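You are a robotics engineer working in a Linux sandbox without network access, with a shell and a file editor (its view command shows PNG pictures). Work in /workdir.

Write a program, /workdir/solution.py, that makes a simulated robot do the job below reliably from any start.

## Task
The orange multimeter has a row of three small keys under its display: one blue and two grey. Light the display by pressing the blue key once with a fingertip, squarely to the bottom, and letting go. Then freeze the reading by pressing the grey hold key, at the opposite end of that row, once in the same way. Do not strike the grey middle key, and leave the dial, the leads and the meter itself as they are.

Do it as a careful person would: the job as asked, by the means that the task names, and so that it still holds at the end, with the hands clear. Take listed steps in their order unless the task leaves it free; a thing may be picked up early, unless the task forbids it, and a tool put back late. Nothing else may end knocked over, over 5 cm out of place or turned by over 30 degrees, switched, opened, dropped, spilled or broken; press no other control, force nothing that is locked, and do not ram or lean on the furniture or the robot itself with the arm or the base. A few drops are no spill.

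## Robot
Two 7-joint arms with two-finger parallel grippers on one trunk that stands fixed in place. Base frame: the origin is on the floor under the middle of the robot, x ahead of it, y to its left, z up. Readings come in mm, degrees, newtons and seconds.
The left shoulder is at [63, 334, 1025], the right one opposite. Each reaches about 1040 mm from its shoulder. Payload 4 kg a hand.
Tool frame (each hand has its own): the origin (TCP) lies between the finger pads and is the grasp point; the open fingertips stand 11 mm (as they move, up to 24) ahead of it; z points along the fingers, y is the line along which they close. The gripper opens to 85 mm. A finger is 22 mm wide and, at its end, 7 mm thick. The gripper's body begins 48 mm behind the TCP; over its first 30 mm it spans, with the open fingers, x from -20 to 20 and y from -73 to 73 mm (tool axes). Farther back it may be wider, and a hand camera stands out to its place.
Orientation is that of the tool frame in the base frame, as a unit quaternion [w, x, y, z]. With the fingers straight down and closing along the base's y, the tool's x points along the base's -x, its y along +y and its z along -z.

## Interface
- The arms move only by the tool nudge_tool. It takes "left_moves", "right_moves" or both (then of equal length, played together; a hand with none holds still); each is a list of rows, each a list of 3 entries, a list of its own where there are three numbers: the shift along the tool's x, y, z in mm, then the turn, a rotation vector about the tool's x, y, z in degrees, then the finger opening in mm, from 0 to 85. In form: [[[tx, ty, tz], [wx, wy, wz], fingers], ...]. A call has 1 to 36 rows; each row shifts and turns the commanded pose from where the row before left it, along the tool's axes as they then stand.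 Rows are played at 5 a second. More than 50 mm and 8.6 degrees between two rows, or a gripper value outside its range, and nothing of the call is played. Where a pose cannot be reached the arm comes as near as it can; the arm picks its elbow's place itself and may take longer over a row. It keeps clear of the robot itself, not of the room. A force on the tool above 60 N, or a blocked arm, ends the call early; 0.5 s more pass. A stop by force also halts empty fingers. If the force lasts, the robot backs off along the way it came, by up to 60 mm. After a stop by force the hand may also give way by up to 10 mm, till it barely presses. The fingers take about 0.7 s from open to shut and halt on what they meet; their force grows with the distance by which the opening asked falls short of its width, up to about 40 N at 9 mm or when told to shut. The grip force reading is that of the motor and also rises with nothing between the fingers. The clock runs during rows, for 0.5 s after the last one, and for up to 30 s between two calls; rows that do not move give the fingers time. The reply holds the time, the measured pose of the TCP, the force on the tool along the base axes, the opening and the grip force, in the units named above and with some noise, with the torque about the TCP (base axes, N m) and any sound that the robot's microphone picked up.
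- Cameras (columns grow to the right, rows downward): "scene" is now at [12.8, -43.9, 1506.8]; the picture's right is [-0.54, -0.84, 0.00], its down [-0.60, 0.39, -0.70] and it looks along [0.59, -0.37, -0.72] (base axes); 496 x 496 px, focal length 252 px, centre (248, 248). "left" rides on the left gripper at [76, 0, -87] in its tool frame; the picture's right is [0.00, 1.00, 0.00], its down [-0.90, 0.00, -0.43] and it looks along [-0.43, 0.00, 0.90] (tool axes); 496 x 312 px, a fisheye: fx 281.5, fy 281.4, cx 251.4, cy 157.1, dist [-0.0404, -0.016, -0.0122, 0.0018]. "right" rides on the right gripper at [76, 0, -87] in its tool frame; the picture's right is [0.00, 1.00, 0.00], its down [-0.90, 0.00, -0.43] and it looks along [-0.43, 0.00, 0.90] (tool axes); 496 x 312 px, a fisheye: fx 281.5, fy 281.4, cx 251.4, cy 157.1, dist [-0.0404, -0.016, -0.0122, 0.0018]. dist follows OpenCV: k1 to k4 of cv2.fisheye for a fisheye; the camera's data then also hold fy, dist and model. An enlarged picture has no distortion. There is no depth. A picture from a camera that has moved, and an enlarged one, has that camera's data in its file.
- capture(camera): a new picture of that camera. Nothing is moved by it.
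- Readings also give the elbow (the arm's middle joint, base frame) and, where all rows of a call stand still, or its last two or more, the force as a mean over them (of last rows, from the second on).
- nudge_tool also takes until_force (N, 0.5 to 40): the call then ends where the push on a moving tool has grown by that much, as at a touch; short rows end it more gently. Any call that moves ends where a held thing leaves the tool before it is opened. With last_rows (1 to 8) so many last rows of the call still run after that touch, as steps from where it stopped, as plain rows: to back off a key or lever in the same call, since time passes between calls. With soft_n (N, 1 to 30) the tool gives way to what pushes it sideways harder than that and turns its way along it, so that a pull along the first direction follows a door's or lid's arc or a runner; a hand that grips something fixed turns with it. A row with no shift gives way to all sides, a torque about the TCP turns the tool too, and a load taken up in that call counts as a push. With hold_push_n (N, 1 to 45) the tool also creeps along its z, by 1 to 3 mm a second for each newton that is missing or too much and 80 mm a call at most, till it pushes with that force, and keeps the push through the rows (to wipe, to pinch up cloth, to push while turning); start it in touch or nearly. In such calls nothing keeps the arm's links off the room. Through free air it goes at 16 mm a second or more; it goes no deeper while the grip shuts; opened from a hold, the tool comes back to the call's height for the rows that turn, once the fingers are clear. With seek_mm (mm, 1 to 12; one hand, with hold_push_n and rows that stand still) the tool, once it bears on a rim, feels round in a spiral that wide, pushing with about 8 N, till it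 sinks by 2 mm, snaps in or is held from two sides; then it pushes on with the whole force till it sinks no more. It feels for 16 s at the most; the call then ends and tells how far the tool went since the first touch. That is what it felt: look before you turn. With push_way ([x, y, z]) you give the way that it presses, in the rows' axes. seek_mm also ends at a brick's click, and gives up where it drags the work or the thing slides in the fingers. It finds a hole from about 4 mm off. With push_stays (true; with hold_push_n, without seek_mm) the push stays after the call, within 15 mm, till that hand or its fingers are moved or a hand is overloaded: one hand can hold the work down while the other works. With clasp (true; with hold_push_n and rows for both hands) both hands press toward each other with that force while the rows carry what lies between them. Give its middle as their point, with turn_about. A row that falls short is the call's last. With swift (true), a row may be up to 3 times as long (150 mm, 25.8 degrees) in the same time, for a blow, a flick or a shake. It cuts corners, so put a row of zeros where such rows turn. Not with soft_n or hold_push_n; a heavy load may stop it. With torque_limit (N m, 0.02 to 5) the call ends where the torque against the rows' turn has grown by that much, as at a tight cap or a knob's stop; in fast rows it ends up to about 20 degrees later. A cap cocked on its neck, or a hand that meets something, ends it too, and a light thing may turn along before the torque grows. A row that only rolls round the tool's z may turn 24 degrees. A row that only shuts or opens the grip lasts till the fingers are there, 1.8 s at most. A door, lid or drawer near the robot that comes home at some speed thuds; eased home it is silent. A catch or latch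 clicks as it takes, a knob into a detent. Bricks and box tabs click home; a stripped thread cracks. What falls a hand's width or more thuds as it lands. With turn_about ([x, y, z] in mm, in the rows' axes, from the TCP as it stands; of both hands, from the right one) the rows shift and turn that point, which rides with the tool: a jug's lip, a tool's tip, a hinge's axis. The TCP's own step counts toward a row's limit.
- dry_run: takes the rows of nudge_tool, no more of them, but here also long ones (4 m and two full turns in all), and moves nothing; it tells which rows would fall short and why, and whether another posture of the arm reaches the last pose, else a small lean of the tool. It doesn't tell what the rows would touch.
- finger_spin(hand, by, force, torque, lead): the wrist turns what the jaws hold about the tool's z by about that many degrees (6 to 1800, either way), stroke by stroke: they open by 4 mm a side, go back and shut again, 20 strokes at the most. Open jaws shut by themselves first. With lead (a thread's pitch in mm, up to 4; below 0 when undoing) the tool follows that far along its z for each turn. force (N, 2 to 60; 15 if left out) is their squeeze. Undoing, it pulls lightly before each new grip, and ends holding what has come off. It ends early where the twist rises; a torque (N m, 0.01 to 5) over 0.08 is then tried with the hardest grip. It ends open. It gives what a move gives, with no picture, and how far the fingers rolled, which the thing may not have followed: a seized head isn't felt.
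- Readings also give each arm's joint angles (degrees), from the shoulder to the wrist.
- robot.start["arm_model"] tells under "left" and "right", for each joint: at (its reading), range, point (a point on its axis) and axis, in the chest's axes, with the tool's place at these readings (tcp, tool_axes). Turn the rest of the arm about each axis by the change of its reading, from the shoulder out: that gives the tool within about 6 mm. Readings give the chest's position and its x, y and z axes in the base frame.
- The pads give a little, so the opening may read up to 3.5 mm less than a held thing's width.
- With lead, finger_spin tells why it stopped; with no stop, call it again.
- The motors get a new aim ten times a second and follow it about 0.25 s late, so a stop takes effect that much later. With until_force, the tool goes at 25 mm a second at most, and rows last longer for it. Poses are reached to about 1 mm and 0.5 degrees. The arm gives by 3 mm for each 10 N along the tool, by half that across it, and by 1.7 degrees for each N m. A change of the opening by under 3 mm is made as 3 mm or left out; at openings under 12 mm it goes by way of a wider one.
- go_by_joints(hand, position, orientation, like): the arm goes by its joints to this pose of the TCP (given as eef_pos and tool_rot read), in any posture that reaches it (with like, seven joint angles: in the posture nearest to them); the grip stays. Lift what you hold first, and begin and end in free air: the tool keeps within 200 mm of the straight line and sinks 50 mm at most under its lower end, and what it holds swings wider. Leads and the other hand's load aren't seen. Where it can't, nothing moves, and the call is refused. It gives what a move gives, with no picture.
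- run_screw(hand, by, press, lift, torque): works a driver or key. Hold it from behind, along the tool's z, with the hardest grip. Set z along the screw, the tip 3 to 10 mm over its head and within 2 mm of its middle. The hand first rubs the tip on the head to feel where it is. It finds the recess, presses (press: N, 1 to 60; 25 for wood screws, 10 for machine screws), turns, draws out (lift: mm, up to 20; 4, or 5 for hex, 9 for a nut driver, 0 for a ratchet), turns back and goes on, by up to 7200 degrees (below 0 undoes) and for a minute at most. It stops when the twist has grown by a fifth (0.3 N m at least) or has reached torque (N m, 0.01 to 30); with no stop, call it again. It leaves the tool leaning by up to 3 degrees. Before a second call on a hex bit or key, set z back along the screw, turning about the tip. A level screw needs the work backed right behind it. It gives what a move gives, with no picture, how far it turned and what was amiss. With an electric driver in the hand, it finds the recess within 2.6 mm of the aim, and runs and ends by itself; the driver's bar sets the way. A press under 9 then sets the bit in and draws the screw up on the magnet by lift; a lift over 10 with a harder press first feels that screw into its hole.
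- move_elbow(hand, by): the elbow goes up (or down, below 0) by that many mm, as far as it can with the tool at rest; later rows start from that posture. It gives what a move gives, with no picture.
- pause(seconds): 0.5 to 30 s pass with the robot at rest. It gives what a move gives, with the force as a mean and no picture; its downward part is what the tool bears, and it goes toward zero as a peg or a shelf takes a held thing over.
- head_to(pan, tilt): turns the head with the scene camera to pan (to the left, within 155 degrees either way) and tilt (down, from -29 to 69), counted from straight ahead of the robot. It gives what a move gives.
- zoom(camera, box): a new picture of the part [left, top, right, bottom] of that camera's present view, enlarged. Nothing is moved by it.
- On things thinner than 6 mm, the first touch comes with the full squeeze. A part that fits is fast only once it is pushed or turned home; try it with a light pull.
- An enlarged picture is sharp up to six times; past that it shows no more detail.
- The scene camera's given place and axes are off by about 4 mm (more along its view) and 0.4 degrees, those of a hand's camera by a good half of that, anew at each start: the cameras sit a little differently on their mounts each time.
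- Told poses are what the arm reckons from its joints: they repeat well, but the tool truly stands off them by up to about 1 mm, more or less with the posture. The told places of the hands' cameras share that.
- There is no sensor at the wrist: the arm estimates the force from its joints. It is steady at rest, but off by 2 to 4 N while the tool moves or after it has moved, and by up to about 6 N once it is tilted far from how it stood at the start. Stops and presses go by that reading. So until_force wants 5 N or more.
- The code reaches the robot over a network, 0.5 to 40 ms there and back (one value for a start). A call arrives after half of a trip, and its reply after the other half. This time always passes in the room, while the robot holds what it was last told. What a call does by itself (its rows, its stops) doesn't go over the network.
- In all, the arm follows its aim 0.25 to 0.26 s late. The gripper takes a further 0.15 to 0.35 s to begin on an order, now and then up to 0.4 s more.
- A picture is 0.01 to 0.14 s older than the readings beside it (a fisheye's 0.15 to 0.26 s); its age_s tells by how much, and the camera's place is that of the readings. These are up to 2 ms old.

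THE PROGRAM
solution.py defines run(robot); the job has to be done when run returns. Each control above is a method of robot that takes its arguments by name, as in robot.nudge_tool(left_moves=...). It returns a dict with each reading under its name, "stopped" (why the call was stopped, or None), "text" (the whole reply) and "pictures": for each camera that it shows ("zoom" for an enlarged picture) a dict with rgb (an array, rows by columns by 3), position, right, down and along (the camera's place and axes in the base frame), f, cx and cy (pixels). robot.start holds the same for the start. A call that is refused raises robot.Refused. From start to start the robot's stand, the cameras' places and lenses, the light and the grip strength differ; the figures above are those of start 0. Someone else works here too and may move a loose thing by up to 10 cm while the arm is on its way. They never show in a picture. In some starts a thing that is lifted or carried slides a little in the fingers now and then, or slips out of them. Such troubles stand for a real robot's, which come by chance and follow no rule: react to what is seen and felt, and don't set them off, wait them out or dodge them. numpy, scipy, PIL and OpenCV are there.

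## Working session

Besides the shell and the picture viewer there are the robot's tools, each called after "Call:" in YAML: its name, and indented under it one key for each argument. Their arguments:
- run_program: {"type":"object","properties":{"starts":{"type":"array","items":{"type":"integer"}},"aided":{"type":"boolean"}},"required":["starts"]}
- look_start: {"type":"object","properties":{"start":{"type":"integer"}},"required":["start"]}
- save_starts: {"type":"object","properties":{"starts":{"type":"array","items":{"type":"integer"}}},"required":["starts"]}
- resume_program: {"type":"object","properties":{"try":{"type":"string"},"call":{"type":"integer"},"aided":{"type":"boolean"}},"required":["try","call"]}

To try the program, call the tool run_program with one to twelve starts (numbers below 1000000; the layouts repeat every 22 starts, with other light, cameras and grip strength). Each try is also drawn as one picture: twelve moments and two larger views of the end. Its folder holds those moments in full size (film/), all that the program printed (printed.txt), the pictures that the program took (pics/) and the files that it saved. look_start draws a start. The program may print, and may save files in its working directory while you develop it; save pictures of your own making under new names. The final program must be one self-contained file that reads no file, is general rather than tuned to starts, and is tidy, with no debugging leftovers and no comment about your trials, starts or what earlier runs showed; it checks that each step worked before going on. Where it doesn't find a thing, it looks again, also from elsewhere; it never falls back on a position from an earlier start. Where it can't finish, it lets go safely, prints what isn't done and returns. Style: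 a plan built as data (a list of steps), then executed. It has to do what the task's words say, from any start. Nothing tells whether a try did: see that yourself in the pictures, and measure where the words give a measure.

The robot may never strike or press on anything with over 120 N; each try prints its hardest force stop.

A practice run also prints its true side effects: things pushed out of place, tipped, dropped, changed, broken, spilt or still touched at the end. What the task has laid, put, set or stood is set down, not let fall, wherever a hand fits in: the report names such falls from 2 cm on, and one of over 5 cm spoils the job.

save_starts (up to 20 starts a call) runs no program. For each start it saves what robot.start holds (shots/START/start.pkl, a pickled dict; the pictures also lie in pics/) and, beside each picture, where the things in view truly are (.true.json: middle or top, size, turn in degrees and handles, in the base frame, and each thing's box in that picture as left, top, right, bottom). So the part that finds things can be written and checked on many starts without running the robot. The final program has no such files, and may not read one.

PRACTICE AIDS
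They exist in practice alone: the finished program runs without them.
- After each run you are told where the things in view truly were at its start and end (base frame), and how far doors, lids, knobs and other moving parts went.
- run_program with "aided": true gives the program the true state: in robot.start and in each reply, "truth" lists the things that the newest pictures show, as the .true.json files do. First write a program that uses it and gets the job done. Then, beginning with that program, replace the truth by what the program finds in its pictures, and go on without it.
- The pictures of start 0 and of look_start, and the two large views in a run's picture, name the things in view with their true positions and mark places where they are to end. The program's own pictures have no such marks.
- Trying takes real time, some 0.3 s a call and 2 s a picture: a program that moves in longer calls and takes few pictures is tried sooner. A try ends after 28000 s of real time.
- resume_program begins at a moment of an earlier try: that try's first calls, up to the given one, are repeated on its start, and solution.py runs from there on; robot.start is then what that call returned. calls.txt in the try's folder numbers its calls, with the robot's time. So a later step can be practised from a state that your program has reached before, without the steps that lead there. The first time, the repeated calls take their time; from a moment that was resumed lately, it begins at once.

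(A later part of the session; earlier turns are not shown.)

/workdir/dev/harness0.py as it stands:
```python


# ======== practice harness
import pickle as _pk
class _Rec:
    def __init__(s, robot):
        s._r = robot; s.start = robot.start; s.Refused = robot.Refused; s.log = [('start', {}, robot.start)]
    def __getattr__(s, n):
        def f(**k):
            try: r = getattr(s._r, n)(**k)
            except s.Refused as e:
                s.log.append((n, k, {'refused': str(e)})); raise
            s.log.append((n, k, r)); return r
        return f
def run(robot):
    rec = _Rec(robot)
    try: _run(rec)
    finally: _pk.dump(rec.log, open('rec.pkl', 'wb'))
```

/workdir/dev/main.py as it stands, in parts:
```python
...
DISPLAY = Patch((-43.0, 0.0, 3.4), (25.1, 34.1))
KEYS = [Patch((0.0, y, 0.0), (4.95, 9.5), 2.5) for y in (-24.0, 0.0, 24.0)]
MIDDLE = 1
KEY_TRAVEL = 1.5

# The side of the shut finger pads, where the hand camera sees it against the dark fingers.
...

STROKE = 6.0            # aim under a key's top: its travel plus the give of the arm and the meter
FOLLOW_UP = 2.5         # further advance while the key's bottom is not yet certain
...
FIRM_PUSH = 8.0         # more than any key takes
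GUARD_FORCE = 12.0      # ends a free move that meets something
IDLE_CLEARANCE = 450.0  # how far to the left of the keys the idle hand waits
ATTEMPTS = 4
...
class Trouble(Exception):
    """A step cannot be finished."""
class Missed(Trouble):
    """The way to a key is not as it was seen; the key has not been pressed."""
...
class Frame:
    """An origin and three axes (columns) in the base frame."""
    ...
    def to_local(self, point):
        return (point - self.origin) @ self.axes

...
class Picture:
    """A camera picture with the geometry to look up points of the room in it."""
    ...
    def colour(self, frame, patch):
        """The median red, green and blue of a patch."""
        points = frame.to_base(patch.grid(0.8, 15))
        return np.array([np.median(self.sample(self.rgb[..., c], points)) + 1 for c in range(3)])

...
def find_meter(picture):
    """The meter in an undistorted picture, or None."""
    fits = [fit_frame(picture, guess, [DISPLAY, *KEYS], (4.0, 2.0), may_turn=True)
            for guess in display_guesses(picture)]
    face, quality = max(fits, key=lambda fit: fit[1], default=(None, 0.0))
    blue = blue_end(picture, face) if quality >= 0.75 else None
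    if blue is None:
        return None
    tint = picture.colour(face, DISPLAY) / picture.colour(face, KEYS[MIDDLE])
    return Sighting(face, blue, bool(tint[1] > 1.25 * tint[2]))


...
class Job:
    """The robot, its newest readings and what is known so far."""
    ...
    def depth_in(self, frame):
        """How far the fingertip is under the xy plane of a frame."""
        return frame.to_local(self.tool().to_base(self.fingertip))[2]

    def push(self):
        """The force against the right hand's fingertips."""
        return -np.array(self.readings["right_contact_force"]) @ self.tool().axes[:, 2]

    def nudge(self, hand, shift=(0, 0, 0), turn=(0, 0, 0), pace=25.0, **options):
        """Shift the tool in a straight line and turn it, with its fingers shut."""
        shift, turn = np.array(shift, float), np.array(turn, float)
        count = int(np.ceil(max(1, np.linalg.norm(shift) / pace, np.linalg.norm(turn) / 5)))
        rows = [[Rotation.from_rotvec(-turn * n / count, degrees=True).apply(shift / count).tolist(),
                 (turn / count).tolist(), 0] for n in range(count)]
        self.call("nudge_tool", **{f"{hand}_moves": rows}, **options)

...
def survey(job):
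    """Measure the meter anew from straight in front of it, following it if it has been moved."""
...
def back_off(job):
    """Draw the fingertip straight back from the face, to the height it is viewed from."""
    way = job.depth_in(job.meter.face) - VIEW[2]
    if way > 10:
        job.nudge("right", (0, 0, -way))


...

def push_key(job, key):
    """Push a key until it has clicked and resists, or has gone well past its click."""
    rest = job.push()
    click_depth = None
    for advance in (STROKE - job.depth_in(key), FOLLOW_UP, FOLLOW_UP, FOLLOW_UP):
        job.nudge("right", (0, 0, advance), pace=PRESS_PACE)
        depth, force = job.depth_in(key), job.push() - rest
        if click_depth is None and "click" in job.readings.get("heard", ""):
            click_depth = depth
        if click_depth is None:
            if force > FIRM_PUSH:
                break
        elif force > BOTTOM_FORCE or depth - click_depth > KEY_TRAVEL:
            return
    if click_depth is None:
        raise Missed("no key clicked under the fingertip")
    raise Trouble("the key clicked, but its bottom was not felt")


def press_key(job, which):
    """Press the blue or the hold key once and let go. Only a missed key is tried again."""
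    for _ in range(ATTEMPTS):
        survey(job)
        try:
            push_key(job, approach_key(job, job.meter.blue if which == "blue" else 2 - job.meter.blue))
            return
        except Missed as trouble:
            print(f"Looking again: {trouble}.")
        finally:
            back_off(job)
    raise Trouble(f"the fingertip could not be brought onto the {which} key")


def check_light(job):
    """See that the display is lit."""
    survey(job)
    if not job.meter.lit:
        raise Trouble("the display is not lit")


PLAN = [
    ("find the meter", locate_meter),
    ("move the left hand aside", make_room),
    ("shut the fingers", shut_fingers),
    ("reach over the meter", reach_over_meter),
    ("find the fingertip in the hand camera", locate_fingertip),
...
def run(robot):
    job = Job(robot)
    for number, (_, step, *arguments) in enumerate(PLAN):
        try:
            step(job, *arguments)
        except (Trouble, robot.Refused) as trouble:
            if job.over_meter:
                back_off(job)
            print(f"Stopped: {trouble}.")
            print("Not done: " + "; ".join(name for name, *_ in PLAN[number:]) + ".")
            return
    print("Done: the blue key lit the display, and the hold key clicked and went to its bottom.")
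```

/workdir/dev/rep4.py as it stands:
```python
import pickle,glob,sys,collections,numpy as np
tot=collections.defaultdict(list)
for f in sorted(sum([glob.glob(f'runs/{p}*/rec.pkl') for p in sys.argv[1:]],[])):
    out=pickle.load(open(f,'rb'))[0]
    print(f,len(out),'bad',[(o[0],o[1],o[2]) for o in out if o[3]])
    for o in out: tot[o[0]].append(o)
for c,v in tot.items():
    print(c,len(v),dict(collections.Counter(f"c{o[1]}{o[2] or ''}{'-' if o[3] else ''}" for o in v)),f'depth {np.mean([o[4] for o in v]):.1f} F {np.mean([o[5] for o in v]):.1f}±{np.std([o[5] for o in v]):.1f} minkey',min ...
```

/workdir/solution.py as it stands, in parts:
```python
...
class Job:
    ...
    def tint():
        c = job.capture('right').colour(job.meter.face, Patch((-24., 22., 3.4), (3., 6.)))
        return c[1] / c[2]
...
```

Call:
run_program:
  starts: [22,3,9,11,18,23]
  aided: true

```text
start 22: the program ran to its end; ended at 418 s after 489 calls; force stops 0; side effects: none; picture: runs/013_start22/film.png
truly, at the start (base frame, mm): multimeter light key middle [696.0, -375.0, 881.0], slid to -0.0 (shut 0.0, open 2.0); multimeter hold key middle [729.0, -340.0, 881.0], slid to -0.0 (shut 0.0, open 2.0); multimeter max key middle [712.0, -357.0, 881.0], slid to -0.0 (shut 0.0, open 2.0); power board mains plug middle [584.0, 166.0, 824.0], turned -90.0 degrees; backlight strip middle [745.0, -4.0, 804.0], turned -90.0 degrees; backlight strip middle [745.0, -36.0, 804.0], turned -90.0 degrees; red lead plug middle [628.0, -316.0, 843.0], turned -133.0 degrees; backlight strip middle [745.0, -68.0, 804.0], turned -90.0 degrees; backlight strip middle [745.0, 28.0, 804.0], turned -90.0 degrees; black test probe middle [521.0, -252.0, 786.0], turned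 21.0 degrees; backlight strip middle [745.0, -100.0, 804.0], turned -90.0 degrees; black lead plug middle [641.0, -303.0, 843.0], turned -133.0 degrees; red test probe middle [559.0, -402.0, 786.0], turned 95.0 degrees; backlight strip middle [745.0, -132.0, 804.0], turned -90.0 degrees; multimeter dial middle [678.0, -325.0, 857.0], turned to 45.0 degrees (shut 0.0, open 135.0); backlight strip middle [745.0, -164.0, 804.0], turned -90.0 degrees
truly, at the end (base frame, mm): multimeter light key middle [698.0, -375.0, 879.0], slid to -0.0 (shut 0.0, open 2.0); multimeter hold key middle [729.0, -338.0, 879.0], slid to -0.0 (shut 0.0, open 2.0); multimeter max key middle [713.0, -357.0, 879.0], slid to -0.0 (shut 0.0, open 2.0); multimeter dial middle [676.0, -326.0, 856.0], turned to 45.0 degrees (shut 0.0, open 135.0); red lead plug middle [626.0, -320.0, 843.0], turned -130.0 degrees; black lead plug middle [638.0, -306.0, 843.0], turned -130.0 degrees; multimeter middle [713.0, -357.0, 852.0], turned -130.0 degrees; lid middle [823.0, -504.0, 1055.0], turned -150.0 degrees; water bottle middle [823.0, -504.0, 976.0], turned -150.0 degrees; red test probe middle [559.0, -402.0, 786.0], turned 95.0 degrees; grey spare lead middle [657.0, -443.0, 782.0]; black test probe middle [521.0, -252.0, 786.0], turned 21.0 degrees; power board mains plug middle [584.0, 166.0, 824.0], turned -90.0 degrees; black spare lead middle [788.0, -263.0, 782.0]; black power adapter middle [704.0, -500.0, 794.0], turned -84.0 degrees; backlight strip middle [745.0, -164.0, 804.0], turned -90.0 degrees
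truly, parts that move: multimeter light key slides from 0 (shut) to 2 (open) mm: -0 at the start, -0 to 1.5 on the way, -0 at the end; multimeter hold key slides from 0 (shut) to 2 (open) mm: -0 at the start, -0 to -0 on the way, -0 at the end; multimeter max key slides from 0 (shut) to 2 (open) mm: -0 at the start, -0 to -0 on the way, -0 at the end; multimeter dial turns from 0 (shut) to 135 (open) degrees: 45 at the start, 45 to 45 on the way, 45 at the end; multimeter tilt stand turns from 0 (shut) to 45 (open) degrees: -0 at the start, -0 to -0 on the way, -0 at the end

start 3: the program ran to its end; ended at 411 s after 489 calls; force stops 0; side effects: none; picture: runs/013_start3/film.png
truly, at the start (base frame, mm): multimeter light key middle [696.0, -375.0, 881.0], slid to -0.0 (shut 0.0, open 2.0); multimeter hold key middle [729.0, -340.0, 881.0], slid to -0.0 (shut 0.0, open 2.0); multimeter max key middle [712.0, -357.0, 881.0], slid to -0.0 (shut 0.0, open 2.0); red test probe middle [559.0, -402.0, 786.0], turned 95.0 degrees; red lead plug middle [628.0, -316.0, 843.0], turned -133.0 degrees; multimeter dial middle [678.0, -325.0, 857.0], turned to 45.0 degrees (shut 0.0, open 135.0); red test lead middle [453.0, -435.0, 728.0]; black test probe middle [521.0, -252.0, 786.0], turned 21.0 degrees; multimeter middle [712.0, -358.0, 853.0], turned -133.0 degrees; grey spare lead middle [657.0, -443.0, 782.0]; power board mains plug middle [584.0, 166.0, 824.0], turned -90.0 degrees; black power adapter middle [704.0, -500.0, 794.0], turned -84.0 degrees; water bottle middle [823.0, -504.0, 976.0], turned -150.0 degrees; black test lead middle [436.0, -319.0, 689.0]; hanging cord plug middle [799.0, -461.0, 857.0], turned 180.0 degrees
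truly, at the end (base frame, mm): multimeter light key middle [698.0, -376.0, 880.0], slid to -0.0 (shut 0.0, open 2.0); multimeter hold key middle [729.0, -339.0, 880.0], slid to -0.0 (shut 0.0, open 2.0); multimeter max key middle [714.0, -357.0, 880.0], slid to -0.0 (shut 0.0, open 2.0); multimeter dial middle [677.0, -327.0, 856.0], turned to 45.0 degrees (shut 0.0, open 135.0); red lead plug middle [627.0, -320.0, 843.0], turned -130.0 degrees; black lead plug middle [638.0, -306.0, 843.0], turned -130.0 degrees; multimeter middle [713.0, -357.0, 852.0], turned -130.0 degrees; water bottle middle [823.0, -504.0, 976.0], turned -150.0 degrees; red test probe middle [559.0, -402.0, 786.0], turned 95.0 degrees; grey spare lead middle [657.0, -443.0, 782.0]; black test probe middle [522.0, -252.0, 786.0], turned 21.0 degrees; black spare lead middle [788.0, -263.0, 782.0]; black power adapter middle [704.0, -500.0, 794.0], turned -84.0 degrees; backlight strip middle [745.0, -164.0, 804.0], turned -90.0 degrees; adapter cord middle [846.0, -402.0, 800.0]; backlight strip middle [745.0, -132.0, 804.0], turned -90.0 degrees
truly, parts that move: multimeter light key slides from 0 (shut) to 2 (open) mm: -0 at the start, -0 to 1.5 on the way, -0 at the end; multimeter hold key slides from 0 (shut) to 2 (open) mm: -0 at the start, -0 to -0 on the way, -0 at the end; multimeter max key slides from 0 (shut) to 2 (open) mm: -0 at the start, -0 to -0 on the way, -0 at the end; multimeter dial turns from 0 (shut) to 135 (open) degrees: 45 at the start, 45 to 45 on the way, 45 at the end; multimeter tilt stand turns from 0 (shut) to 45 (open) degrees: -0 at the start, -0 to -0 on the way, -0 at the end

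start 9: the program ran to its end; ended at 418 s after 487 calls; force stops 0; side effects: none; picture: runs/013_start9/film.png
truly, at the start (base frame, mm): multimeter light key middle [596.0, -325.0, 881.0], slid to -0.0 (shut 0.0, open 2.0); multimeter hold key middle [629.0, -290.0, 881.0], slid to -0.0 (shut 0.0, open 2.0); multimeter max key middle [612.0, -307.0, 881.0], slid to -0.0 (shut 0.0, open 2.0); red test probe middle [459.0, -351.0, 786.0], turned 95.0 degrees; red lead plug middle [528.0, -266.0, 843.0], turned -133.0 degrees; black test probe middle [422.0, -202.0, 786.0], turned 21.0 degrees; red test lead middle [353.0, -385.0, 728.0]; multimeter dial middle [578.0, -275.0, 857.0], turned to 45.0 degrees (shut 0.0, open 135.0); multimeter middle [612.0, -307.0, 853.0], turned -133.0 degrees; grey spare lead middle [557.0, -393.0, 782.0]; black test lead middle [336.0, -269.0, 689.0]; black power adapter middle [604.0, -449.0, 794.0], turned -84.0 degrees; backlight strip middle [645.0, -18.0, 804.0], turned -90.0 degrees; backlight strip middle [645.0, -50.0, 804.0], turned -90.0 degrees; backlight strip middle [645.0, 14.0, 804.0], turned -90.0 degrees; backlight strip middle [645.0, -82.0, 804.0], turned -90.0 degrees
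truly, at the end (base frame, mm): multimeter light key middle [597.0, -326.0, 879.0], slid to -0.0 (shut 0.0, open 2.0); multimeter hold key middle [627.0, -288.0, 879.0], slid to -0.0 (shut 0.0, open 2.0); multimeter max key middle [612.0, -307.0, 879.0], slid to -0.0 (shut 0.0, open 2.0); multimeter dial middle [575.0, -277.0, 856.0], turned to 45.0 degrees (shut 0.0, open 135.0); red lead plug middle [524.0, -271.0, 843.0], turned -129.0 degrees; black lead plug middle [536.0, -257.0, 843.0], turned -129.0 degrees; multimeter middle [611.0, -306.0, 851.0], turned -129.0 degrees; lid middle [723.0, -454.0, 1055.0], turned -150.0 degrees; water bottle middle [723.0, -454.0, 976.0], turned -150.0 degrees; red test probe middle [459.0, -351.0, 786.0], turned 95.0 degrees; grey spare lead middle [557.0, -393.0, 782.0]; black test probe middle [422.0, -202.0, 786.0], turned 21.0 degrees; black spare lead middle [688.0, -212.0, 782.0]; black power adapter middle [604.0, -449.0, 794.0], turned -84.0 degrees; backlight strip middle [645.0, -114.0, 804.0], turned -90.0 degrees; adapter cord middle [746.0, -352.0, 800.0]
truly, parts that move: multimeter light key slides from 0 (shut) to 2 (open) mm: -0 at the start, -0 to 1.5 on the way, -0 at the end; multimeter hold key slides from 0 (shut) to 2 (open) mm: -0 at the start, -0 to -0 on the way, -0 at the end; multimeter max key slides from 0 (shut) to 2 (open) mm: -0 at the start, -0 to -0 on the way, -0 at the end; multimeter dial turns from 0 (shut) to 135 (open) degrees: 45 at the start, 45 to 45 on the way, 45 at the end

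start 11: the program ran to its end; ended at 413 s after 490 calls; force stops 0; side effects: none; picture: runs/013_start11/film.png
truly, at the start (base frame, mm): multimeter light key middle [596.0, -325.0, 881.0], slid to -0.0 (shut 0.0, open 2.0); multimeter hold key middle [629.0, -290.0, 881.0], slid to -0.0 (shut 0.0, open 2.0); multimeter max key middle [612.0, -307.0, 881.0], slid to -0.0 (shut 0.0, open 2.0); red lead plug middle [528.0, -266.0, 843.0], turned -133.0 degrees; red test probe middle [459.0, -351.0, 786.0], turned 95.0 degrees; black test probe middle [422.0, -202.0, 786.0], turned 21.0 degrees; multimeter dial middle [578.0, -275.0, 857.0], turned to 45.0 degrees (shut 0.0, open 135.0); red test lead middle [353.0, -385.0, 728.0]; multimeter middle [612.0, -307.0, 853.0], turned -133.0 degrees; grey spare lead middle [557.0, -393.0, 782.0]; black test lead middle [336.0, -269.0, 689.0]; backlight strip middle [645.0, -18.0, 804.0], turned -90.0 degrees; backlight strip middle [645.0, -50.0, 804.0], turned -90.0 degrees; backlight strip middle [645.0, 14.0, 804.0], turned -90.0 degrees; power board mains plug middle [484.0, 216.0, 824.0], turned -90.0 degrees; backlight strip middle [645.0, -82.0, 804.0], turned -90.0 degrees
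truly, at the end (base frame, mm): multimeter light key middle [598.0, -325.0, 878.0], slid to -0.0 (shut 0.0, open 2.0); multimeter hold key middle [628.0, -287.0, 878.0], slid to -0.0 (shut 0.0, open 2.0); multimeter max key middle [613.0, -306.0, 878.0], slid to -0.0 (shut 0.0, open 2.0); multimeter dial middle [575.0, -277.0, 856.0], turned to 45.0 degrees (shut 0.0, open 135.0); red lead plug middle [525.0, -272.0, 843.0], turned -128.0 degrees; black lead plug middle [536.0, -257.0, 843.0], turned -128.0 degrees; multimeter middle [612.0, -306.0, 851.0], turned -128.0 degrees; lid middle [723.0, -454.0, 1055.0], turned -150.0 degrees; water bottle middle [723.0, -454.0, 976.0], turned -150.0 degrees; red test probe middle [459.0, -352.0, 786.0], turned 95.0 degrees; grey spare lead middle [557.0, -393.0, 782.0]; black test probe middle [422.0, -202.0, 786.0], turned 21.0 degrees; black spare lead middle [688.0, -212.0, 782.0]; black power adapter middle [604.0, -449.0, 794.0], turned -84.0 degrees; backlight strip middle [645.0, -114.0, 804.0], turned -90.0 degrees; adapter cord middle [746.0, -352.0, 800.0]
truly, parts that move: multimeter light key slides from 0 (shut) to 2 (open) mm: -0 at the start, -0 to 1.5 on the way, -0 at the end; multimeter hold key slides from 0 (shut) to 2 (open) mm: -0 at the start, -0 to -0 on the way, -0 at the end; multimeter max key slides from 0 (shut) to 2 (open) mm: -0 at the start, -0 to -0 on the way, -0 at the end; multimeter dial turns from 0 (shut) to 135 (open) degrees: 45 at the start, 45 to 45 on the way, 45 at the end

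start 18: the program ran to its end; ended at 407 s after 488 calls; force stops 0; side effects: none; picture: runs/013_start18/film.png
truly, at the start (base frame, mm): multimeter light key middle [646.0, -325.0, 881.0], slid to -0.0 (shut 0.0, open 2.0); multimeter hold key middle [679.0, -290.0, 881.0], slid to -0.0 (shut 0.0, open 2.0); multimeter max key middle [662.0, -307.0, 881.0], slid to -0.0 (shut 0.0, open 2.0); red test probe middle [509.0, -351.0, 786.0], turned 95.0 degrees; power board mains plug middle [534.0, 216.0, 824.0], turned -90.0 degrees; multimeter dial middle [628.0, -275.0, 857.0], turned to 45.0 degrees (shut 0.0, open 135.0); lid middle [773.0, -454.0, 1055.0], turned -150.0 degrees; black test probe middle [472.0, -202.0, 786.0], turned 21.0 degrees; multimeter middle [662.0, -307.0, 853.0], turned -133.0 degrees; red test lead middle [403.0, -385.0, 728.0]; grey spare lead middle [607.0, -393.0, 782.0]; backlight strip middle [695.0, -18.0, 804.0], turned -90.0 degrees; backlight strip middle [695.0, 46.0, 804.0], turned -90.0 degrees; backlight strip middle [695.0, 14.0, 804.0], turned -90.0 degrees; backlight strip middle [695.0, -50.0, 804.0], turned -90.0 degrees; water bottle middle [773.0, -454.0, 976.0], turned -150.0 degrees
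truly, at the end (base frame, mm): multimeter light key middle [647.0, -324.0, 879.0], slid to -0.0 (shut 0.0, open 2.0); multimeter hold key middle [677.0, -287.0, 879.0], slid to -0.0 (shut 0.0, open 2.0); multimeter max key middle [662.0, -306.0, 879.0], slid to -0.0 (shut 0.0, open 2.0); multimeter dial middle [625.0, -276.0, 856.0], turned to 45.0 degrees (shut 0.0, open 135.0); red lead plug middle [575.0, -270.0, 843.0], turned -129.0 degrees; black lead plug middle [586.0, -256.0, 843.0], turned -129.0 degrees; multimeter middle [662.0, -305.0, 852.0], turned -129.0 degrees; lid middle [773.0, -454.0, 1055.0], turned -150.0 degrees; water bottle middle [773.0, -454.0, 976.0], turned -150.0 degrees; red test probe middle [509.0, -351.0, 786.0], turned 95.0 degrees; grey spare lead middle [607.0, -393.0, 782.0]; black test probe middle [472.0, -202.0, 786.0], turned 21.0 degrees; black spare lead middle [738.0, -212.0, 782.0]; black power adapter middle [654.0, -449.0, 794.0], turned -84.0 degrees; backlight strip middle [695.0, -114.0, 804.0], turned -90.0 degrees; adapter cord middle [796.0, -352.0, 800.0]
truly, parts that move: multimeter light key slides from 0 (shut) to 2 (open) mm: -0 at the start, -0 to 1.5 on the way, -0 at the end; multimeter hold key slides from 0 (shut) to 2 (open) mm: -0 at the start, -0 to -0 on the way, -0 at the end; multimeter max key slides from 0 (shut) to 2 (open) mm: -0 at the start, -0 to -0 on the way, -0 at the end; multimeter dial turns from 0 (shut) to 135 (open) degrees: 45 at the start, 45 to 45 on the way, 45 at the end

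start 23: the program ran to its end; ended at 413 s after 483 calls; force stops 0; side effects: none; picture: runs/013_start23/film.png
truly, at the start (base frame, mm): multimeter light key middle [596.0, -325.0, 881.0], slid to -0.0 (shut 0.0, open 2.0); multimeter hold key middle [629.0, -290.0, 881.0], slid to -0.0 (shut 0.0, open 2.0); multimeter max key middle [612.0, -307.0, 881.0], slid to -0.0 (shut 0.0, open 2.0); backlight strip middle [645.0, -18.0, 804.0], turned -90.0 degrees; backlight strip middle [645.0, -50.0, 804.0], turned -90.0 degrees; backlight strip middle [645.0, 14.0, 804.0], turned -90.0 degrees; backlight strip middle [645.0, -82.0, 804.0], turned -90.0 degrees; backlight strip middle [645.0, 46.0, 804.0], turned -90.0 degrees; backlight strip middle [645.0, -114.0, 804.0], turned -90.0 degrees; backlight strip middle [645.0, 78.0, 804.0], turned -90.0 degrees; red test probe middle [459.0, -351.0, 786.0], turned 95.0 degrees; red lead plug middle [528.0, -266.0, 843.0], turned -133.0 degrees; black lead plug middle [541.0, -253.0, 843.0], turned -133.0 degrees; black test probe middle [422.0, -202.0, 786.0], turned 21.0 degrees; multimeter dial middle [578.0, -275.0, 857.0], turned to 45.0 degrees (shut 0.0, open 135.0); red test lead middle [353.0, -385.0, 728.0]
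truly, at the end (base frame, mm): multimeter light key middle [596.0, -326.0, 879.0], slid to -0.0 (shut 0.0, open 2.0); multimeter hold key middle [627.0, -289.0, 879.0], slid to -0.0 (shut 0.0, open 2.0); multimeter max key middle [612.0, -308.0, 879.0], slid to -0.0 (shut 0.0, open 2.0); multimeter dial middle [575.0, -278.0, 856.0], turned to 45.0 degrees (shut 0.0, open 135.0); red lead plug middle [525.0, -271.0, 843.0], turned -129.0 degrees; black lead plug middle [536.0, -257.0, 843.0], turned -129.0 degrees; multimeter middle [611.0, -308.0, 852.0], turned -129.0 degrees; lid middle [723.0, -454.0, 1055.0], turned -150.0 degrees; water bottle middle [723.0, -454.0, 976.0], turned -150.0 degrees; red test probe middle [459.0, -351.0, 786.0], turned 95.0 degrees; grey spare lead middle [557.0, -393.0, 782.0]; black test probe middle [422.0, -202.0, 786.0], turned 21.0 degrees; power board mains plug middle [484.0, 216.0, 824.0], turned -90.0 degrees; black spare lead middle [688.0, -212.0, 782.0]; black power adapter middle [604.0, -449.0, 794.0], turned -84.0 degrees; backlight strip middle [645.0, -114.0, 804.0], turned -90.0 degrees
truly, parts that move: multimeter light key slides from 0 (shut) to 2 (open) mm: -0 at the start, -0 to 1.5 on the way, -0 at the end; multimeter hold key slides from 0 (shut) to 2 (open) mm: -0 at the start, -0 to -0 on the way, -0 at the end; multimeter max key slides from 0 (shut) to 2 (open) mm: -0 at the start, -0 to -0 on the way, -0 at the end; multimeter dial turns from 0 (shut) to 135 (open) degrees: 45 at the start, 45 to 45 on the way, 45 at the end
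```

```bash
cd /workdir && python dev/rep4.py 013
```

```text
runs/013_start11/rec.pkl 126 bad []
runs/013_start18/rec.pkl 126 bad [((21, 5.5, 0), 2, 0), ((21, 5.5, 0), 2, 0)]
runs/013_start22/rec.pkl 126 bad []
runs/013_start23/rec.pkl 126 bad []
runs/013_start3/rec.pkl 126 bad [((21, 5.5, 0), 2, 0)]
runs/013_start9/rec.pkl 126 bad []
(70, 6.5, 0) 252 {'c2': 246, 'c1': 3, 'c3': 3} depth 4.2 F 4.5±1.1 minkey 1.5
(21, 5.5, 0) 252 {'c1': 221, 'c2': 25, 'c2-': 3, 'c11': 3} depth 3.5 F 3.8±1.1 minkey 1.3
(10, 5.5, 0) 252 {'c1': 247, 'c2': 3, 'c11': 2} depth 3.5 F 3.9±1.0 minkey 1.3
```

```bash
cd /workdir && cat > dev/v4.py <<'E'
import pickle,glob,numpy as np
for f in sorted(glob.glob('runs/013*/rec.pkl')):
    out=[o for o in pickle.load(open(f,'rb'))[0] if o[0][0]==10]
    F=np.array([o[5] for o in out]); D=np.array([o[4] for o in out])
    print(f[5:17],f'F {F.mean():.1f}±{F.std():.1f} min {F.min():.1f} D {D.mean():.1f}±{D.std():.1f} min {D.min():.1f}','short',[(round(o[4],1),round(o[5],1),o[6]) for o in out if o[6]<1.5],'multi',[(round(o[4],1),round(o[5],1),o[1],o[2]) for o in out if (o[1],o[2])!=(1,0)])
E
python dev/v4.py | sed 's/np.float64//g'
cat > dev/v5.py <<'E'
from main import *
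import pickle,glob
for f in sorted(glob.glob('runs/0[01][0189]*/rec.pkl')):
    L=pickle.load(open(f,'rb')); o=[]
    for n,k,r in L:
        if n=='zoom' and k['box'][3]-k['box'][1]>100 and len(o)<7:
            P=Picture(r['pictures']['zoom']); m=find_meter(P)
            if m and k['camera']=='right' and m.face.to_local(P.eye.origin)[2]<-200:
                t=P.colour(m.face,DISPLAY)/P.colour(m.face,KEYS[1]); c=np.array([P.colour(m.face,k) for k in KEYS]); b=c[:,2]/c[:,0]
                o.append(f'{t[1]/t[2]:.2f}')
    print(f[5:17],*o,'blue',round(float(b[m.blue]/np.delete(b,m.blue).max()),2) if m else '')
E
python dev/v5.py
```

```text
013_start11/ F 4.5±0.6 min 3.1 D 3.4±0.3 min 2.9 short [] multi [((3.8), (4.5), 2, 0)]
013_start18/ F 4.0±1.0 min 1.7 D 3.2±0.2 min 2.9 short [] multi [((3.1), (5.4), 2, 0)]
013_start22/ F 3.5±1.2 min 0.9 D 3.6±0.3 min 2.8 short [((3.1), (0.9), 1.3)] multi []
013_start23/ F 4.0±1.0 min 1.7 D 3.8±0.3 min 3.1 short [((3.8), (3.3), 1.3)] multi [((3.7), (3.2), 1, 1)]
013_start3/r F 3.4±0.9 min 1.3 D 3.6±0.3 min 3.0 short [] multi [((3.4), (3.6), 2, 0)]
013_start9/r F 3.9±0.9 min 2.2 D 3.6±0.3 min 3.1 short [] multi [((3.5), (4.7), 1, 1)]
008_start2/r 1.08 1.06 blue 1.61
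008_start3/r 1.02 1.48 1.49 1.50 blue 1.55
009_start10/ 1.06 1.08 1.08 blue 1.63
009_start11/ 1.04 1.08 1.07 blue 1.62
009_start12/ 1.06 1.08 1.08 blue 1.65
009_start13/ 1.07 1.08 1.10 blue 1.64
009_start14/ 1.04 1.08 1.64 blue 1.63
009_start9/r 1.04 1.07 1.10 blue 1.66
010_start15/ 1.10 blue 1.62
010_start16/ 1.08 blue 1.64
010_start17/ 1.08 blue 1.61
011_start18/ 0.99 1.02 1.07 1.10 1.04 blue 1.59
011_start19/ 1.09 1.08 1.02 1.08 1.09 blue 1.59
011_start20/ 1.08 1.10 1.07 1.64 1.65 blue 1.63
011_start22/ 1.08 1.63 1.09 1.66 1.09 blue 1.6
```

```bash
cd /workdir && python - <<'E'
s=open('dev/main.py').read()
def rep(a,b):
    global s
    assert s.count(a)==1,a
    s=s.replace(a,b)
def between(a,b,new):
    global s
    i=s.index(a); j=s.index(b,i); s=s[:i]+new+s[j:]
between('STROKE = 6.0','GUARD_FORCE','''STROKE = 5.5            # aim under a key's top: its travel plus the give of the arm and the meter
FOLLOW_UP = 2.0         # further advance; it covers the way from a key's click to its bottom
PRESS_PACE = 2.2        # mm a row: the key neither lingers where it switches nor bounces
BOTTOM_FORCE = 2.5      # a key that resists with less may not be at its bottom yet
FIRM_PUSH = 8.0         # more than any key takes
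''')
rep('KEY_TRAVEL = 1.5\n','')
rep('tint[1] > 1.25 * tint[2]','tint[1] > 1.28 * tint[2]')
between('def push_key','def check_light','''def push_key(job, key):
    """Push a key to its bottom in one stroke, and on a little if it clicks late or feels soft."""
    rest = job.push()
    for late, advance in enumerate((STROKE - job.depth_in(key), FOLLOW_UP, FOLLOW_UP)):
        job.nudge("right", (0, 0, advance), pace=PRESS_PACE)
        clicks, force = job.readings.get("heard", "").count("click"), job.push() - rest
        if clicks:
            if late or force < BOTTOM_FORCE:
                job.nudge("right", (0, 0, FOLLOW_UP), pace=PRESS_PACE)
            return clicks
        if force > FIRM_PUSH:
            break
    raise Missed("no key clicked under the fingertip")


def press_key(job, which):
    """Press the blue or the hold key once and let go. Only a missed key is tried again."""
    for _ in range(ATTEMPTS):
        try:
            survey(job)
            index = job.meter.blue if which == "blue" else len(KEYS) - 1 - job.meter.blue
            clicks = push_key(job, approach_key(job, index))
            print(f"Pressed the {which} key; clicks heard: {clicks}.")
            return
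        except Missed as trouble:
            print(f"Looking again: {trouble}.")
        finally:
            back_off(job)
    raise Trouble(f"the fingertip could not be brought onto the {which} key")


''')
rep('''    print("Done: the blue key lit the display, and the hold key clicked and went to its bottom.")''','''    print("Done: the display is lit, the hold key has been pressed and the hand is clear.")''')
open('dev/main.py','w').write(s)
E
cat > dev/exp5.py <<'E'


# ======== recovery tests
import dataclasses as _dc
def _wrong(job, shift, turn):
    F = job.meter.face; R = Rotation.from_rotvec([0, 0, turn], degrees=True).as_matrix()
    job.meter = _dc.replace(job.meter, face=Frame(F.origin + shift, R @ F.axes))
_real_run = run
def _run(robot):
    global approach_key
    case = int(abs(robot.start['left_eef_pos'][0]) * 10) % 1 
    case = CASES[[round(robot.start['left_eef_pos'][0]), ][0] % len(CASES)]
    print('case', case)
    shift, turn, blind = case
    spot = Job.spot_meter; count = [0]
    def blind_spot(self, cameras):
        count[0] += 1
        found = spot(self, cameras)
        if count[0] <= blind:
            print('   blind look', cameras, 'would find', bool(found)); return None
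        return found
    Job.spot_meter = blind_spot
    PLAN.insert(1, ('corrupt', _wrong, np.array(shift), turn))
    real = approach_key; n = [0]
    def approach_key(job, index):
        n[0] += 1
        if n[0] == 1: _wrong(job, np.array([16., 17., 0]), 0)
        if n[0] == 3: _wrong(job, np.array([-20., 25., 0]), 10)
        return real(job, index)
    _real_run(robot)
CASES = [((-70., 70., 0), 20, 6), ((0., 100., 0), -25, 0), ((-100., 0., 0), 0, 3), ((70., 60., 0), 15, 1)]
E
python - <<'E'
import pickle
for s in range(26):
    S=pickle.load(open(f'/workdir/shots/{s}/start.pkl','rb')); print((s,round(S['left_eef_pos'][0])%4),end=' ')
E
cat dev/main.py dev/exp5.py dev/harness0.py > solution.py
```

```text
(0, 3) (1, 2) (2, 2) (3, 2) (4, 3) (5, 0) (6, 0) (7, 2) (8, 3) (9, 3) (10, 3) (11, 3) (12, 2) (13, 0) (14, 3) (15, 0) (16, 1) (17, 2) (18, 0) (19, 0) (20, 3) (21, 1) (22, 3) (23, 3) (24, 3) (25, 3) 
```

Call:
run_program:
  starts: [5,16,7,4]
  aided: true

```text
start 5: the program ran to its end; ended at 81 s after 82 calls; force stops 0; side effects: none; picture: runs/014_start5/film.png
truly, at the start (base frame, mm): multimeter light key middle [646.0, -325.0, 881.0], slid to -0.0 (shut 0.0, open 2.0); multimeter hold key middle [679.0, -290.0, 881.0], slid to -0.0 (shut 0.0, open 2.0); multimeter max key middle [662.0, -307.0, 881.0], slid to -0.0 (shut 0.0, open 2.0); backlight strip middle [695.0, -18.0, 804.0], turned -90.0 degrees; backlight strip middle [695.0, 14.0, 804.0], turned -90.0 degrees; backlight strip middle [695.0, 46.0, 804.0], turned -90.0 degrees; backlight strip middle [695.0, -50.0, 804.0], turned -90.0 degrees; backlight strip middle [695.0, -82.0, 804.0], turned -90.0 degrees; backlight strip middle [695.0, 78.0, 804.0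], turned -90.0 degrees; power board mains plug middle [534.0, 216.0, 824.0], turned -90.0 degrees; backlight strip middle [695.0, -114.0, 804.0], turned -90.0 degrees; black lead plug middle [591.0, -253.0, 843.0], turned -133.0 degrees; red lead plug middle [578.0, -266.0, 843.0], turned -133.0 degrees; multimeter dial middle [628.0, -275.0, 857.0], turned to 45.0 degrees (shut 0.0, open 135.0); black test probe middle [472.0, -202.0, 786.0], turned 21.0 degrees; red test probe middle [509.0, -351.0, 786.0], turned 95.0 degrees
truly, at the end (base frame, mm): multimeter light key middle [646.0, -325.0, 881.0], slid to -0.0 (shut 0.0, open 2.0); multimeter hold key middle [679.0, -290.0, 881.0], slid to -0.0 (shut 0.0, open 2.0); multimeter max key middle [662.0, -307.0, 881.0], slid to -0.0 (shut 0.0, open 2.0); multimeter dial middle [628.0, -275.0, 857.0], turned to 45.0 degrees (shut 0.0, open 135.0); multimeter middle [662.0, -307.0, 853.0], turned -133.0 degrees; black lead plug middle [591.0, -253.0, 843.0], turned -133.0 degrees; red lead plug middle [578.0, -266.0, 843.0], turned -133.0 degrees; lid middle [773.0, -454.0, 1055.0], turned -150.0 degrees; water bottle middle [773.0, -454.0, 976.0], turned -150.0 degrees; grey spare lead middle [607.0, -393.0, 782.0]; black spare lead middle [738.0, -212.0, 782.0]; red test probe middle [509.0, -351.0, 786.0], turned 95.0 degrees; backlight strip middle [695.0, -114.0, 804.0], turned -90.0 degrees; black test probe middle [472.0, -202.0, 786.0], turned 21.0 degrees; black power adapter middle [654.0, -449.0, 794.0], turned -84.0 degrees; adapter cord middle [796.0, -352.0, 800.0]
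truly, parts that move: multimeter light key slides from 0 (shut) to 2 (open) mm: -0 at the start, -0 to 1.5 on the way, -0 at the end; multimeter hold key slides from 0 (shut) to 2 (open) mm: -0 at the start, -0 to 1.5 on the way, -0 at the end; multimeter max key slides from 0 (shut) to 2 (open) mm: -0 at the start, -0 to -0 on the way, -0 at the end; multimeter dial turns from 0 (shut) to 135 (open) degrees: 45 at the start, 45 to 45 on the way, 45 at the end; multimeter tilt stand turns from 0 (shut) to 45 (open) degrees: -0 at the start, -0 to -0 on the way, -0 at the end
case ((-70.0, 70.0, 0), 20, 6)
   blind look ('left', 'scene', 'right') would find True
   blind look ['left'] would find True
   blind look ['scene'] would find True
   blind look ['right'] would find False
   blind look ['scene'] would find True
   blind look ['left'] would find True
Looking again: the keys are no longer where they were seen.
Pressed the blue key; clicks heard: 1.
Looking again: the keys are no longer where they were seen.
Pressed the hold key; clicks heard: 1.
Done: the display is lit, the hold key has been pressed and the hand is clear.

start 16: the program ran to its end; ended at 73 s after 73 calls; force stops 0; side effects: none; picture: runs/014_start16/film.png
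truly, at the start (base frame, mm): multimeter light key middle [646.0, -325.0, 881.0], slid to -0.0 (shut 0.0, open 2.0); multimeter hold key middle [679.0, -290.0, 881.0], slid to -0.0 (shut 0.0, open 2.0); multimeter max key middle [662.0, -307.0, 881.0], slid to -0.0 (shut 0.0, open 2.0); red lead plug middle [578.0, -266.0, 843.0], turned -133.0 degrees; multimeter dial middle [628.0, -275.0, 857.0], turned to 45.0 degrees (shut 0.0, open 135.0); black lead plug middle [591.0, -253.0, 843.0], turned -133.0 degrees; red test probe middle [509.0, -352.0, 786.0], turned 95.0 degrees; lid middle [773.0, -454.0, 1055.0], turned -150.0 degrees; multimeter middle [662.0, -308.0, 853.0], turned -133.0 degrees; power board mains plug middle [534.0, 216.0, 824.0], turned -90.0 degrees; water bottle middle [773.0, -454.0, 976.0], turned -150.0 degrees; grey spare lead middle [607.0, -393.0, 782.0]; backlight strip middle [695.0, 46.0, 804.0], turned -90.0 degrees; backlight strip middle [695.0, 78.0, 804.0], turned -90.0 degrees; backlight strip middle [695.0, 14.0, 804.0], turned -90.0 degrees; backlight strip middle [695.0, -18.0, 804.0], turned -90.0 degrees
truly, at the end (base frame, mm): multimeter light key middle [646.0, -325.0, 881.0], slid to -0.0 (shut 0.0, open 2.0); multimeter hold key middle [679.0, -290.0, 880.0], slid to -0.0 (shut 0.0, open 2.0); multimeter max key middle [662.0, -307.0, 881.0], slid to -0.0 (shut 0.0, open 2.0); multimeter dial middle [628.0, -275.0, 857.0], turned to 45.0 degrees (shut 0.0, open 135.0); multimeter middle [662.0, -307.0, 853.0], turned -133.0 degrees; black lead plug middle [590.0, -253.0, 843.0], turned -133.0 degrees; red lead plug middle [578.0, -266.0, 843.0], turned -133.0 degrees; multimeter tilt stand middle [650.0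, -296.0, 816.0], turned to -0.0 degrees (shut 0.0, open 45.0); water bottle middle [773.0, -454.0, 976.0], turned -150.0 degrees; black spare lead middle [738.0, -213.0, 782.0]; grey spare lead middle [607.0, -393.0, 782.0]; red test probe middle [509.0, -352.0, 786.0], turned 95.0 degrees; power board mains plug middle [534.0, 216.0, 824.0], turned -90.0 degrees; backlight strip middle [695.0, -114.0, 804.0], turned -90.0 degrees; black test probe middle [471.0, -202.0, 786.0], turned 21.0 degrees; black power adapter middle [654.0, -450.0, 794.0], turned -84.0 degrees
truly, parts that move: multimeter light key slides from 0 (shut) to 2 (open) mm: -0 at the start, -0 to 1.5 on the way, -0 at the end; multimeter hold key slides from 0 (shut) to 2 (open) mm: -0 at the start, -0 to 1.5 on the way, -0 at the end; multimeter max key slides from 0 (shut) to 2 (open) mm: -0 at the start, -0 to -0 on the way, -0 at the end; multimeter dial turns from 0 (shut) to 135 (open) degrees: 45 at the start, 45 to 45 on the way, 45 at the end; multimeter tilt stand turns from 0 (shut) to 45 (open) degrees: -0 at the start, -0 to -0 on the way, -0 at the end
case ((0.0, 100.0, 0), -25, 0)
Looking again: the keys are no longer where they were seen.
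Pressed the blue key; clicks heard: 1.
Looking again: the keys are no longer where they were seen.
Pressed the hold key; clicks heard: 1.
Done: the display is lit, the hold key has been pressed and the hand is clear.

start 7: the program ran to its end; ended at 75 s after 75 calls; force stops 0; side effects: none; picture: runs/014_start7/film.png
truly, at the start (base frame, mm): multimeter light key middle [596.0, -325.0, 881.0], slid to -0.0 (shut 0.0, open 2.0); multimeter hold key middle [629.0, -290.0, 881.0], slid to -0.0 (shut 0.0, open 2.0); multimeter max key middle [612.0, -307.0, 881.0], slid to -0.0 (shut 0.0, open 2.0); backlight strip middle [645.0, -18.0, 804.0], turned -90.0 degrees; backlight strip middle [645.0, -50.0, 804.0], turned -90.0 degrees; backlight strip middle [645.0, 14.0, 804.0], turned -90.0 degrees; backlight strip middle [645.0, -82.0, 804.0], turned -90.0 degrees; backlight strip middle [645.0, 46.0, 804.0], turned -90.0 degrees; backlight strip middle [645.0, -114.0, 804.0], turned -90.0 degrees; backlight strip middle [645.0, 78.0, 804.0], turned -90.0 degrees; black lead plug middle [541.0, -253.0, 843.0], turned -133.0 degrees; red test probe middle [459.0, -351.0, 786.0], turned 95.0 degrees; multimeter dial middle [578.0, -275.0, 857.0], turned to 45.0 degrees (shut 0.0, open 135.0); red lead plug middle [528.0, -266.0, 843.0], turned -133.0 degrees; black test probe middle [422.0, -202.0, 786.0], turned 21.0 degrees; red test lead middle [353.0, -385.0, 728.0]
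truly, at the end (base frame, mm): multimeter light key middle [596.0, -325.0, 881.0], slid to -0.0 (shut 0.0, open 2.0); multimeter hold key middle [629.0, -289.0, 880.0], slid to -0.0 (shut 0.0, open 2.0); multimeter max key middle [612.0, -307.0, 881.0], slid to -0.0 (shut 0.0, open 2.0); multimeter dial middle [578.0, -275.0, 857.0], turned to 45.0 degrees (shut 0.0, open 135.0); multimeter middle [612.0, -307.0, 853.0], turned -133.0 degrees; black lead plug middle [540.0, -253.0, 843.0], turned -133.0 degrees; red lead plug middle [528.0, -266.0, 843.0], turned -133.0 degrees; lid middle [723.0, -454.0, 1055.0], turned -150.0 degrees; water bottle middle [723.0, -454.0, 976.0], turned -150.0 degrees; grey spare lead middle [557.0, -393.0, 782.0]; black spare lead middle [688.0, -212.0, 782.0]; red test probe middle [459.0, -352.0, 786.0], turned 95.0 degrees; backlight strip middle [645.0, -114.0, 804.0], turned -90.0 degrees; black test probe middle [422.0, -202.0, 786.0], turned 21.0 degrees; black power adapter middle [604.0, -449.0, 794.0], turned -84.0 degrees; adapter cord middle [746.0, -352.0, 800.0]
truly, parts that move: multimeter light key slides from 0 (shut) to 2 (open) mm: -0 at the start, -0 to 1.5 on the way, -0 at the end; multimeter hold key slides from 0 (shut) to 2 (open) mm: -0 at the start, -0 to 1.5 on the way, -0 at the end; multimeter max key slides from 0 (shut) to 2 (open) mm: -0 at the start, -0 to -0 on the way, -0 at the end; multimeter dial turns from 0 (shut) to 135 (open) degrees: 45 at the start, 45 to 45 on the way, 45 at the end; multimeter tilt stand turns from 0 (shut) to 45 (open) degrees: -0 at the start, -0 to -0 on the way, -0 at the end
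case ((-100.0, 0.0, 0), 0, 3)
   blind look ('left', 'scene', 'right') would find True
   blind look ['left'] would find True
   blind look ['scene'] would find False
Looking again: the keys are no longer where they were seen.
Pressed the blue key; clicks heard: 1.
Looking again: the keys are no longer where they were seen.
Pressed the hold key; clicks heard: 1.
Done: the display is lit, the hold key has been pressed and the hand is clear.

start 4: the program ran to its end; ended at 70 s after 64 calls; force stops 0; side effects: none; picture: runs/014_start4/film.png
truly, at the start (base frame, mm): multimeter light key middle [596.0, -325.0, 881.0], slid to -0.0 (shut 0.0, open 2.0); multimeter hold key middle [629.0, -290.0, 881.0], slid to -0.0 (shut 0.0, open 2.0); multimeter max key middle [612.0, -307.0, 881.0], slid to -0.0 (shut 0.0, open 2.0); red lead plug middle [528.0, -266.0, 843.0], turned -133.0 degrees; red test probe middle [459.0, -351.0, 786.0], turned 95.0 degrees; multimeter dial middle [578.0, -275.0, 857.0], turned to 45.0 degrees (shut 0.0, open 135.0); lid middle [723.0, -454.0, 1055.0], turned -150.0 degrees; multimeter middle [612.0, -307.0, 853.0], turned -133.0 degrees; grey spare lead middle [557.0, -393.0, 782.0]; water bottle middle [723.0, -454.0, 976.0], turned -150.0 degrees; black test probe middle [422.0, -202.0, 786.0], turned 21.0 degrees; power board mains plug middle [484.0, 216.0, 824.0], turned -90.0 degrees; red test lead middle [353.0, -385.0, 728.0]; black power adapter middle [604.0, -449.0, 794.0], turned -84.0 degrees; backlight strip middle [645.0, 46.0, 804.0], turned -90.0 degrees; backlight strip middle [645.0, 14.0, 804.0], turned -90.0 degrees
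truly, at the end (base frame, mm): multimeter light key middle [596.0, -325.0, 881.0], slid to -0.0 (shut 0.0, open 2.0); multimeter hold key middle [629.0, -289.0, 880.0], slid to -0.0 (shut 0.0, open 2.0); multimeter max key middle [612.0, -307.0, 881.0], slid to -0.0 (shut 0.0, open 2.0); multimeter dial middle [578.0, -275.0, 857.0], turned to 45.0 degrees (shut 0.0, open 135.0); multimeter middle [612.0, -307.0, 853.0], turned -133.0 degrees; black lead plug middle [540.0, -253.0, 843.0], turned -133.0 degrees; red lead plug middle [528.0, -266.0, 843.0], turned -133.0 degrees; lid middle [723.0, -454.0, 1055.0], turned -150.0 degrees; water bottle middle [723.0, -454.0, 976.0], turned -150.0 degrees; grey spare lead middle [557.0, -393.0, 782.0]; black spare lead middle [688.0, -212.0, 782.0]; red test probe middle [459.0, -351.0, 786.0], turned 95.0 degrees; backlight strip middle [645.0, -114.0, 804.0], turned -90.0 degrees; black power adapter middle [604.0, -449.0, 794.0], turned -84.0 degrees; black test probe middle [422.0, -202.0, 786.0], turned 21.0 degrees; adapter cord middle [746.0, -352.0, 800.0]
truly, parts that move: multimeter light key slides from 0 (shut) to 2 (open) mm: -0 at the start, -0 to 1.5 on the way, -0 at the end; multimeter hold key slides from 0 (shut) to 2 (open) mm: -0 at the start, -0 to 1.5 on the way, -0 at the end; multimeter max key slides from 0 (shut) to 2 (open) mm: -0 at the start, -0 to -0 on the way, -0 at the end; multimeter dial turns from 0 (shut) to 135 (open) degrees: 45 at the start, 45 to 45 on the way, 45 at the end
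case ((70.0, 60.0, 0), 15, 1)
   blind look ('left', 'scene', 'right') would find True
Looking again: the keys are no longer where they were seen.
Pressed the blue key; clicks heard: 1.
Looking again: the keys are no longer where they were seen.
Pressed the hold key; clicks heard: 1.
Done: the display is lit, the hold key has been pressed and the hand is clear.
```

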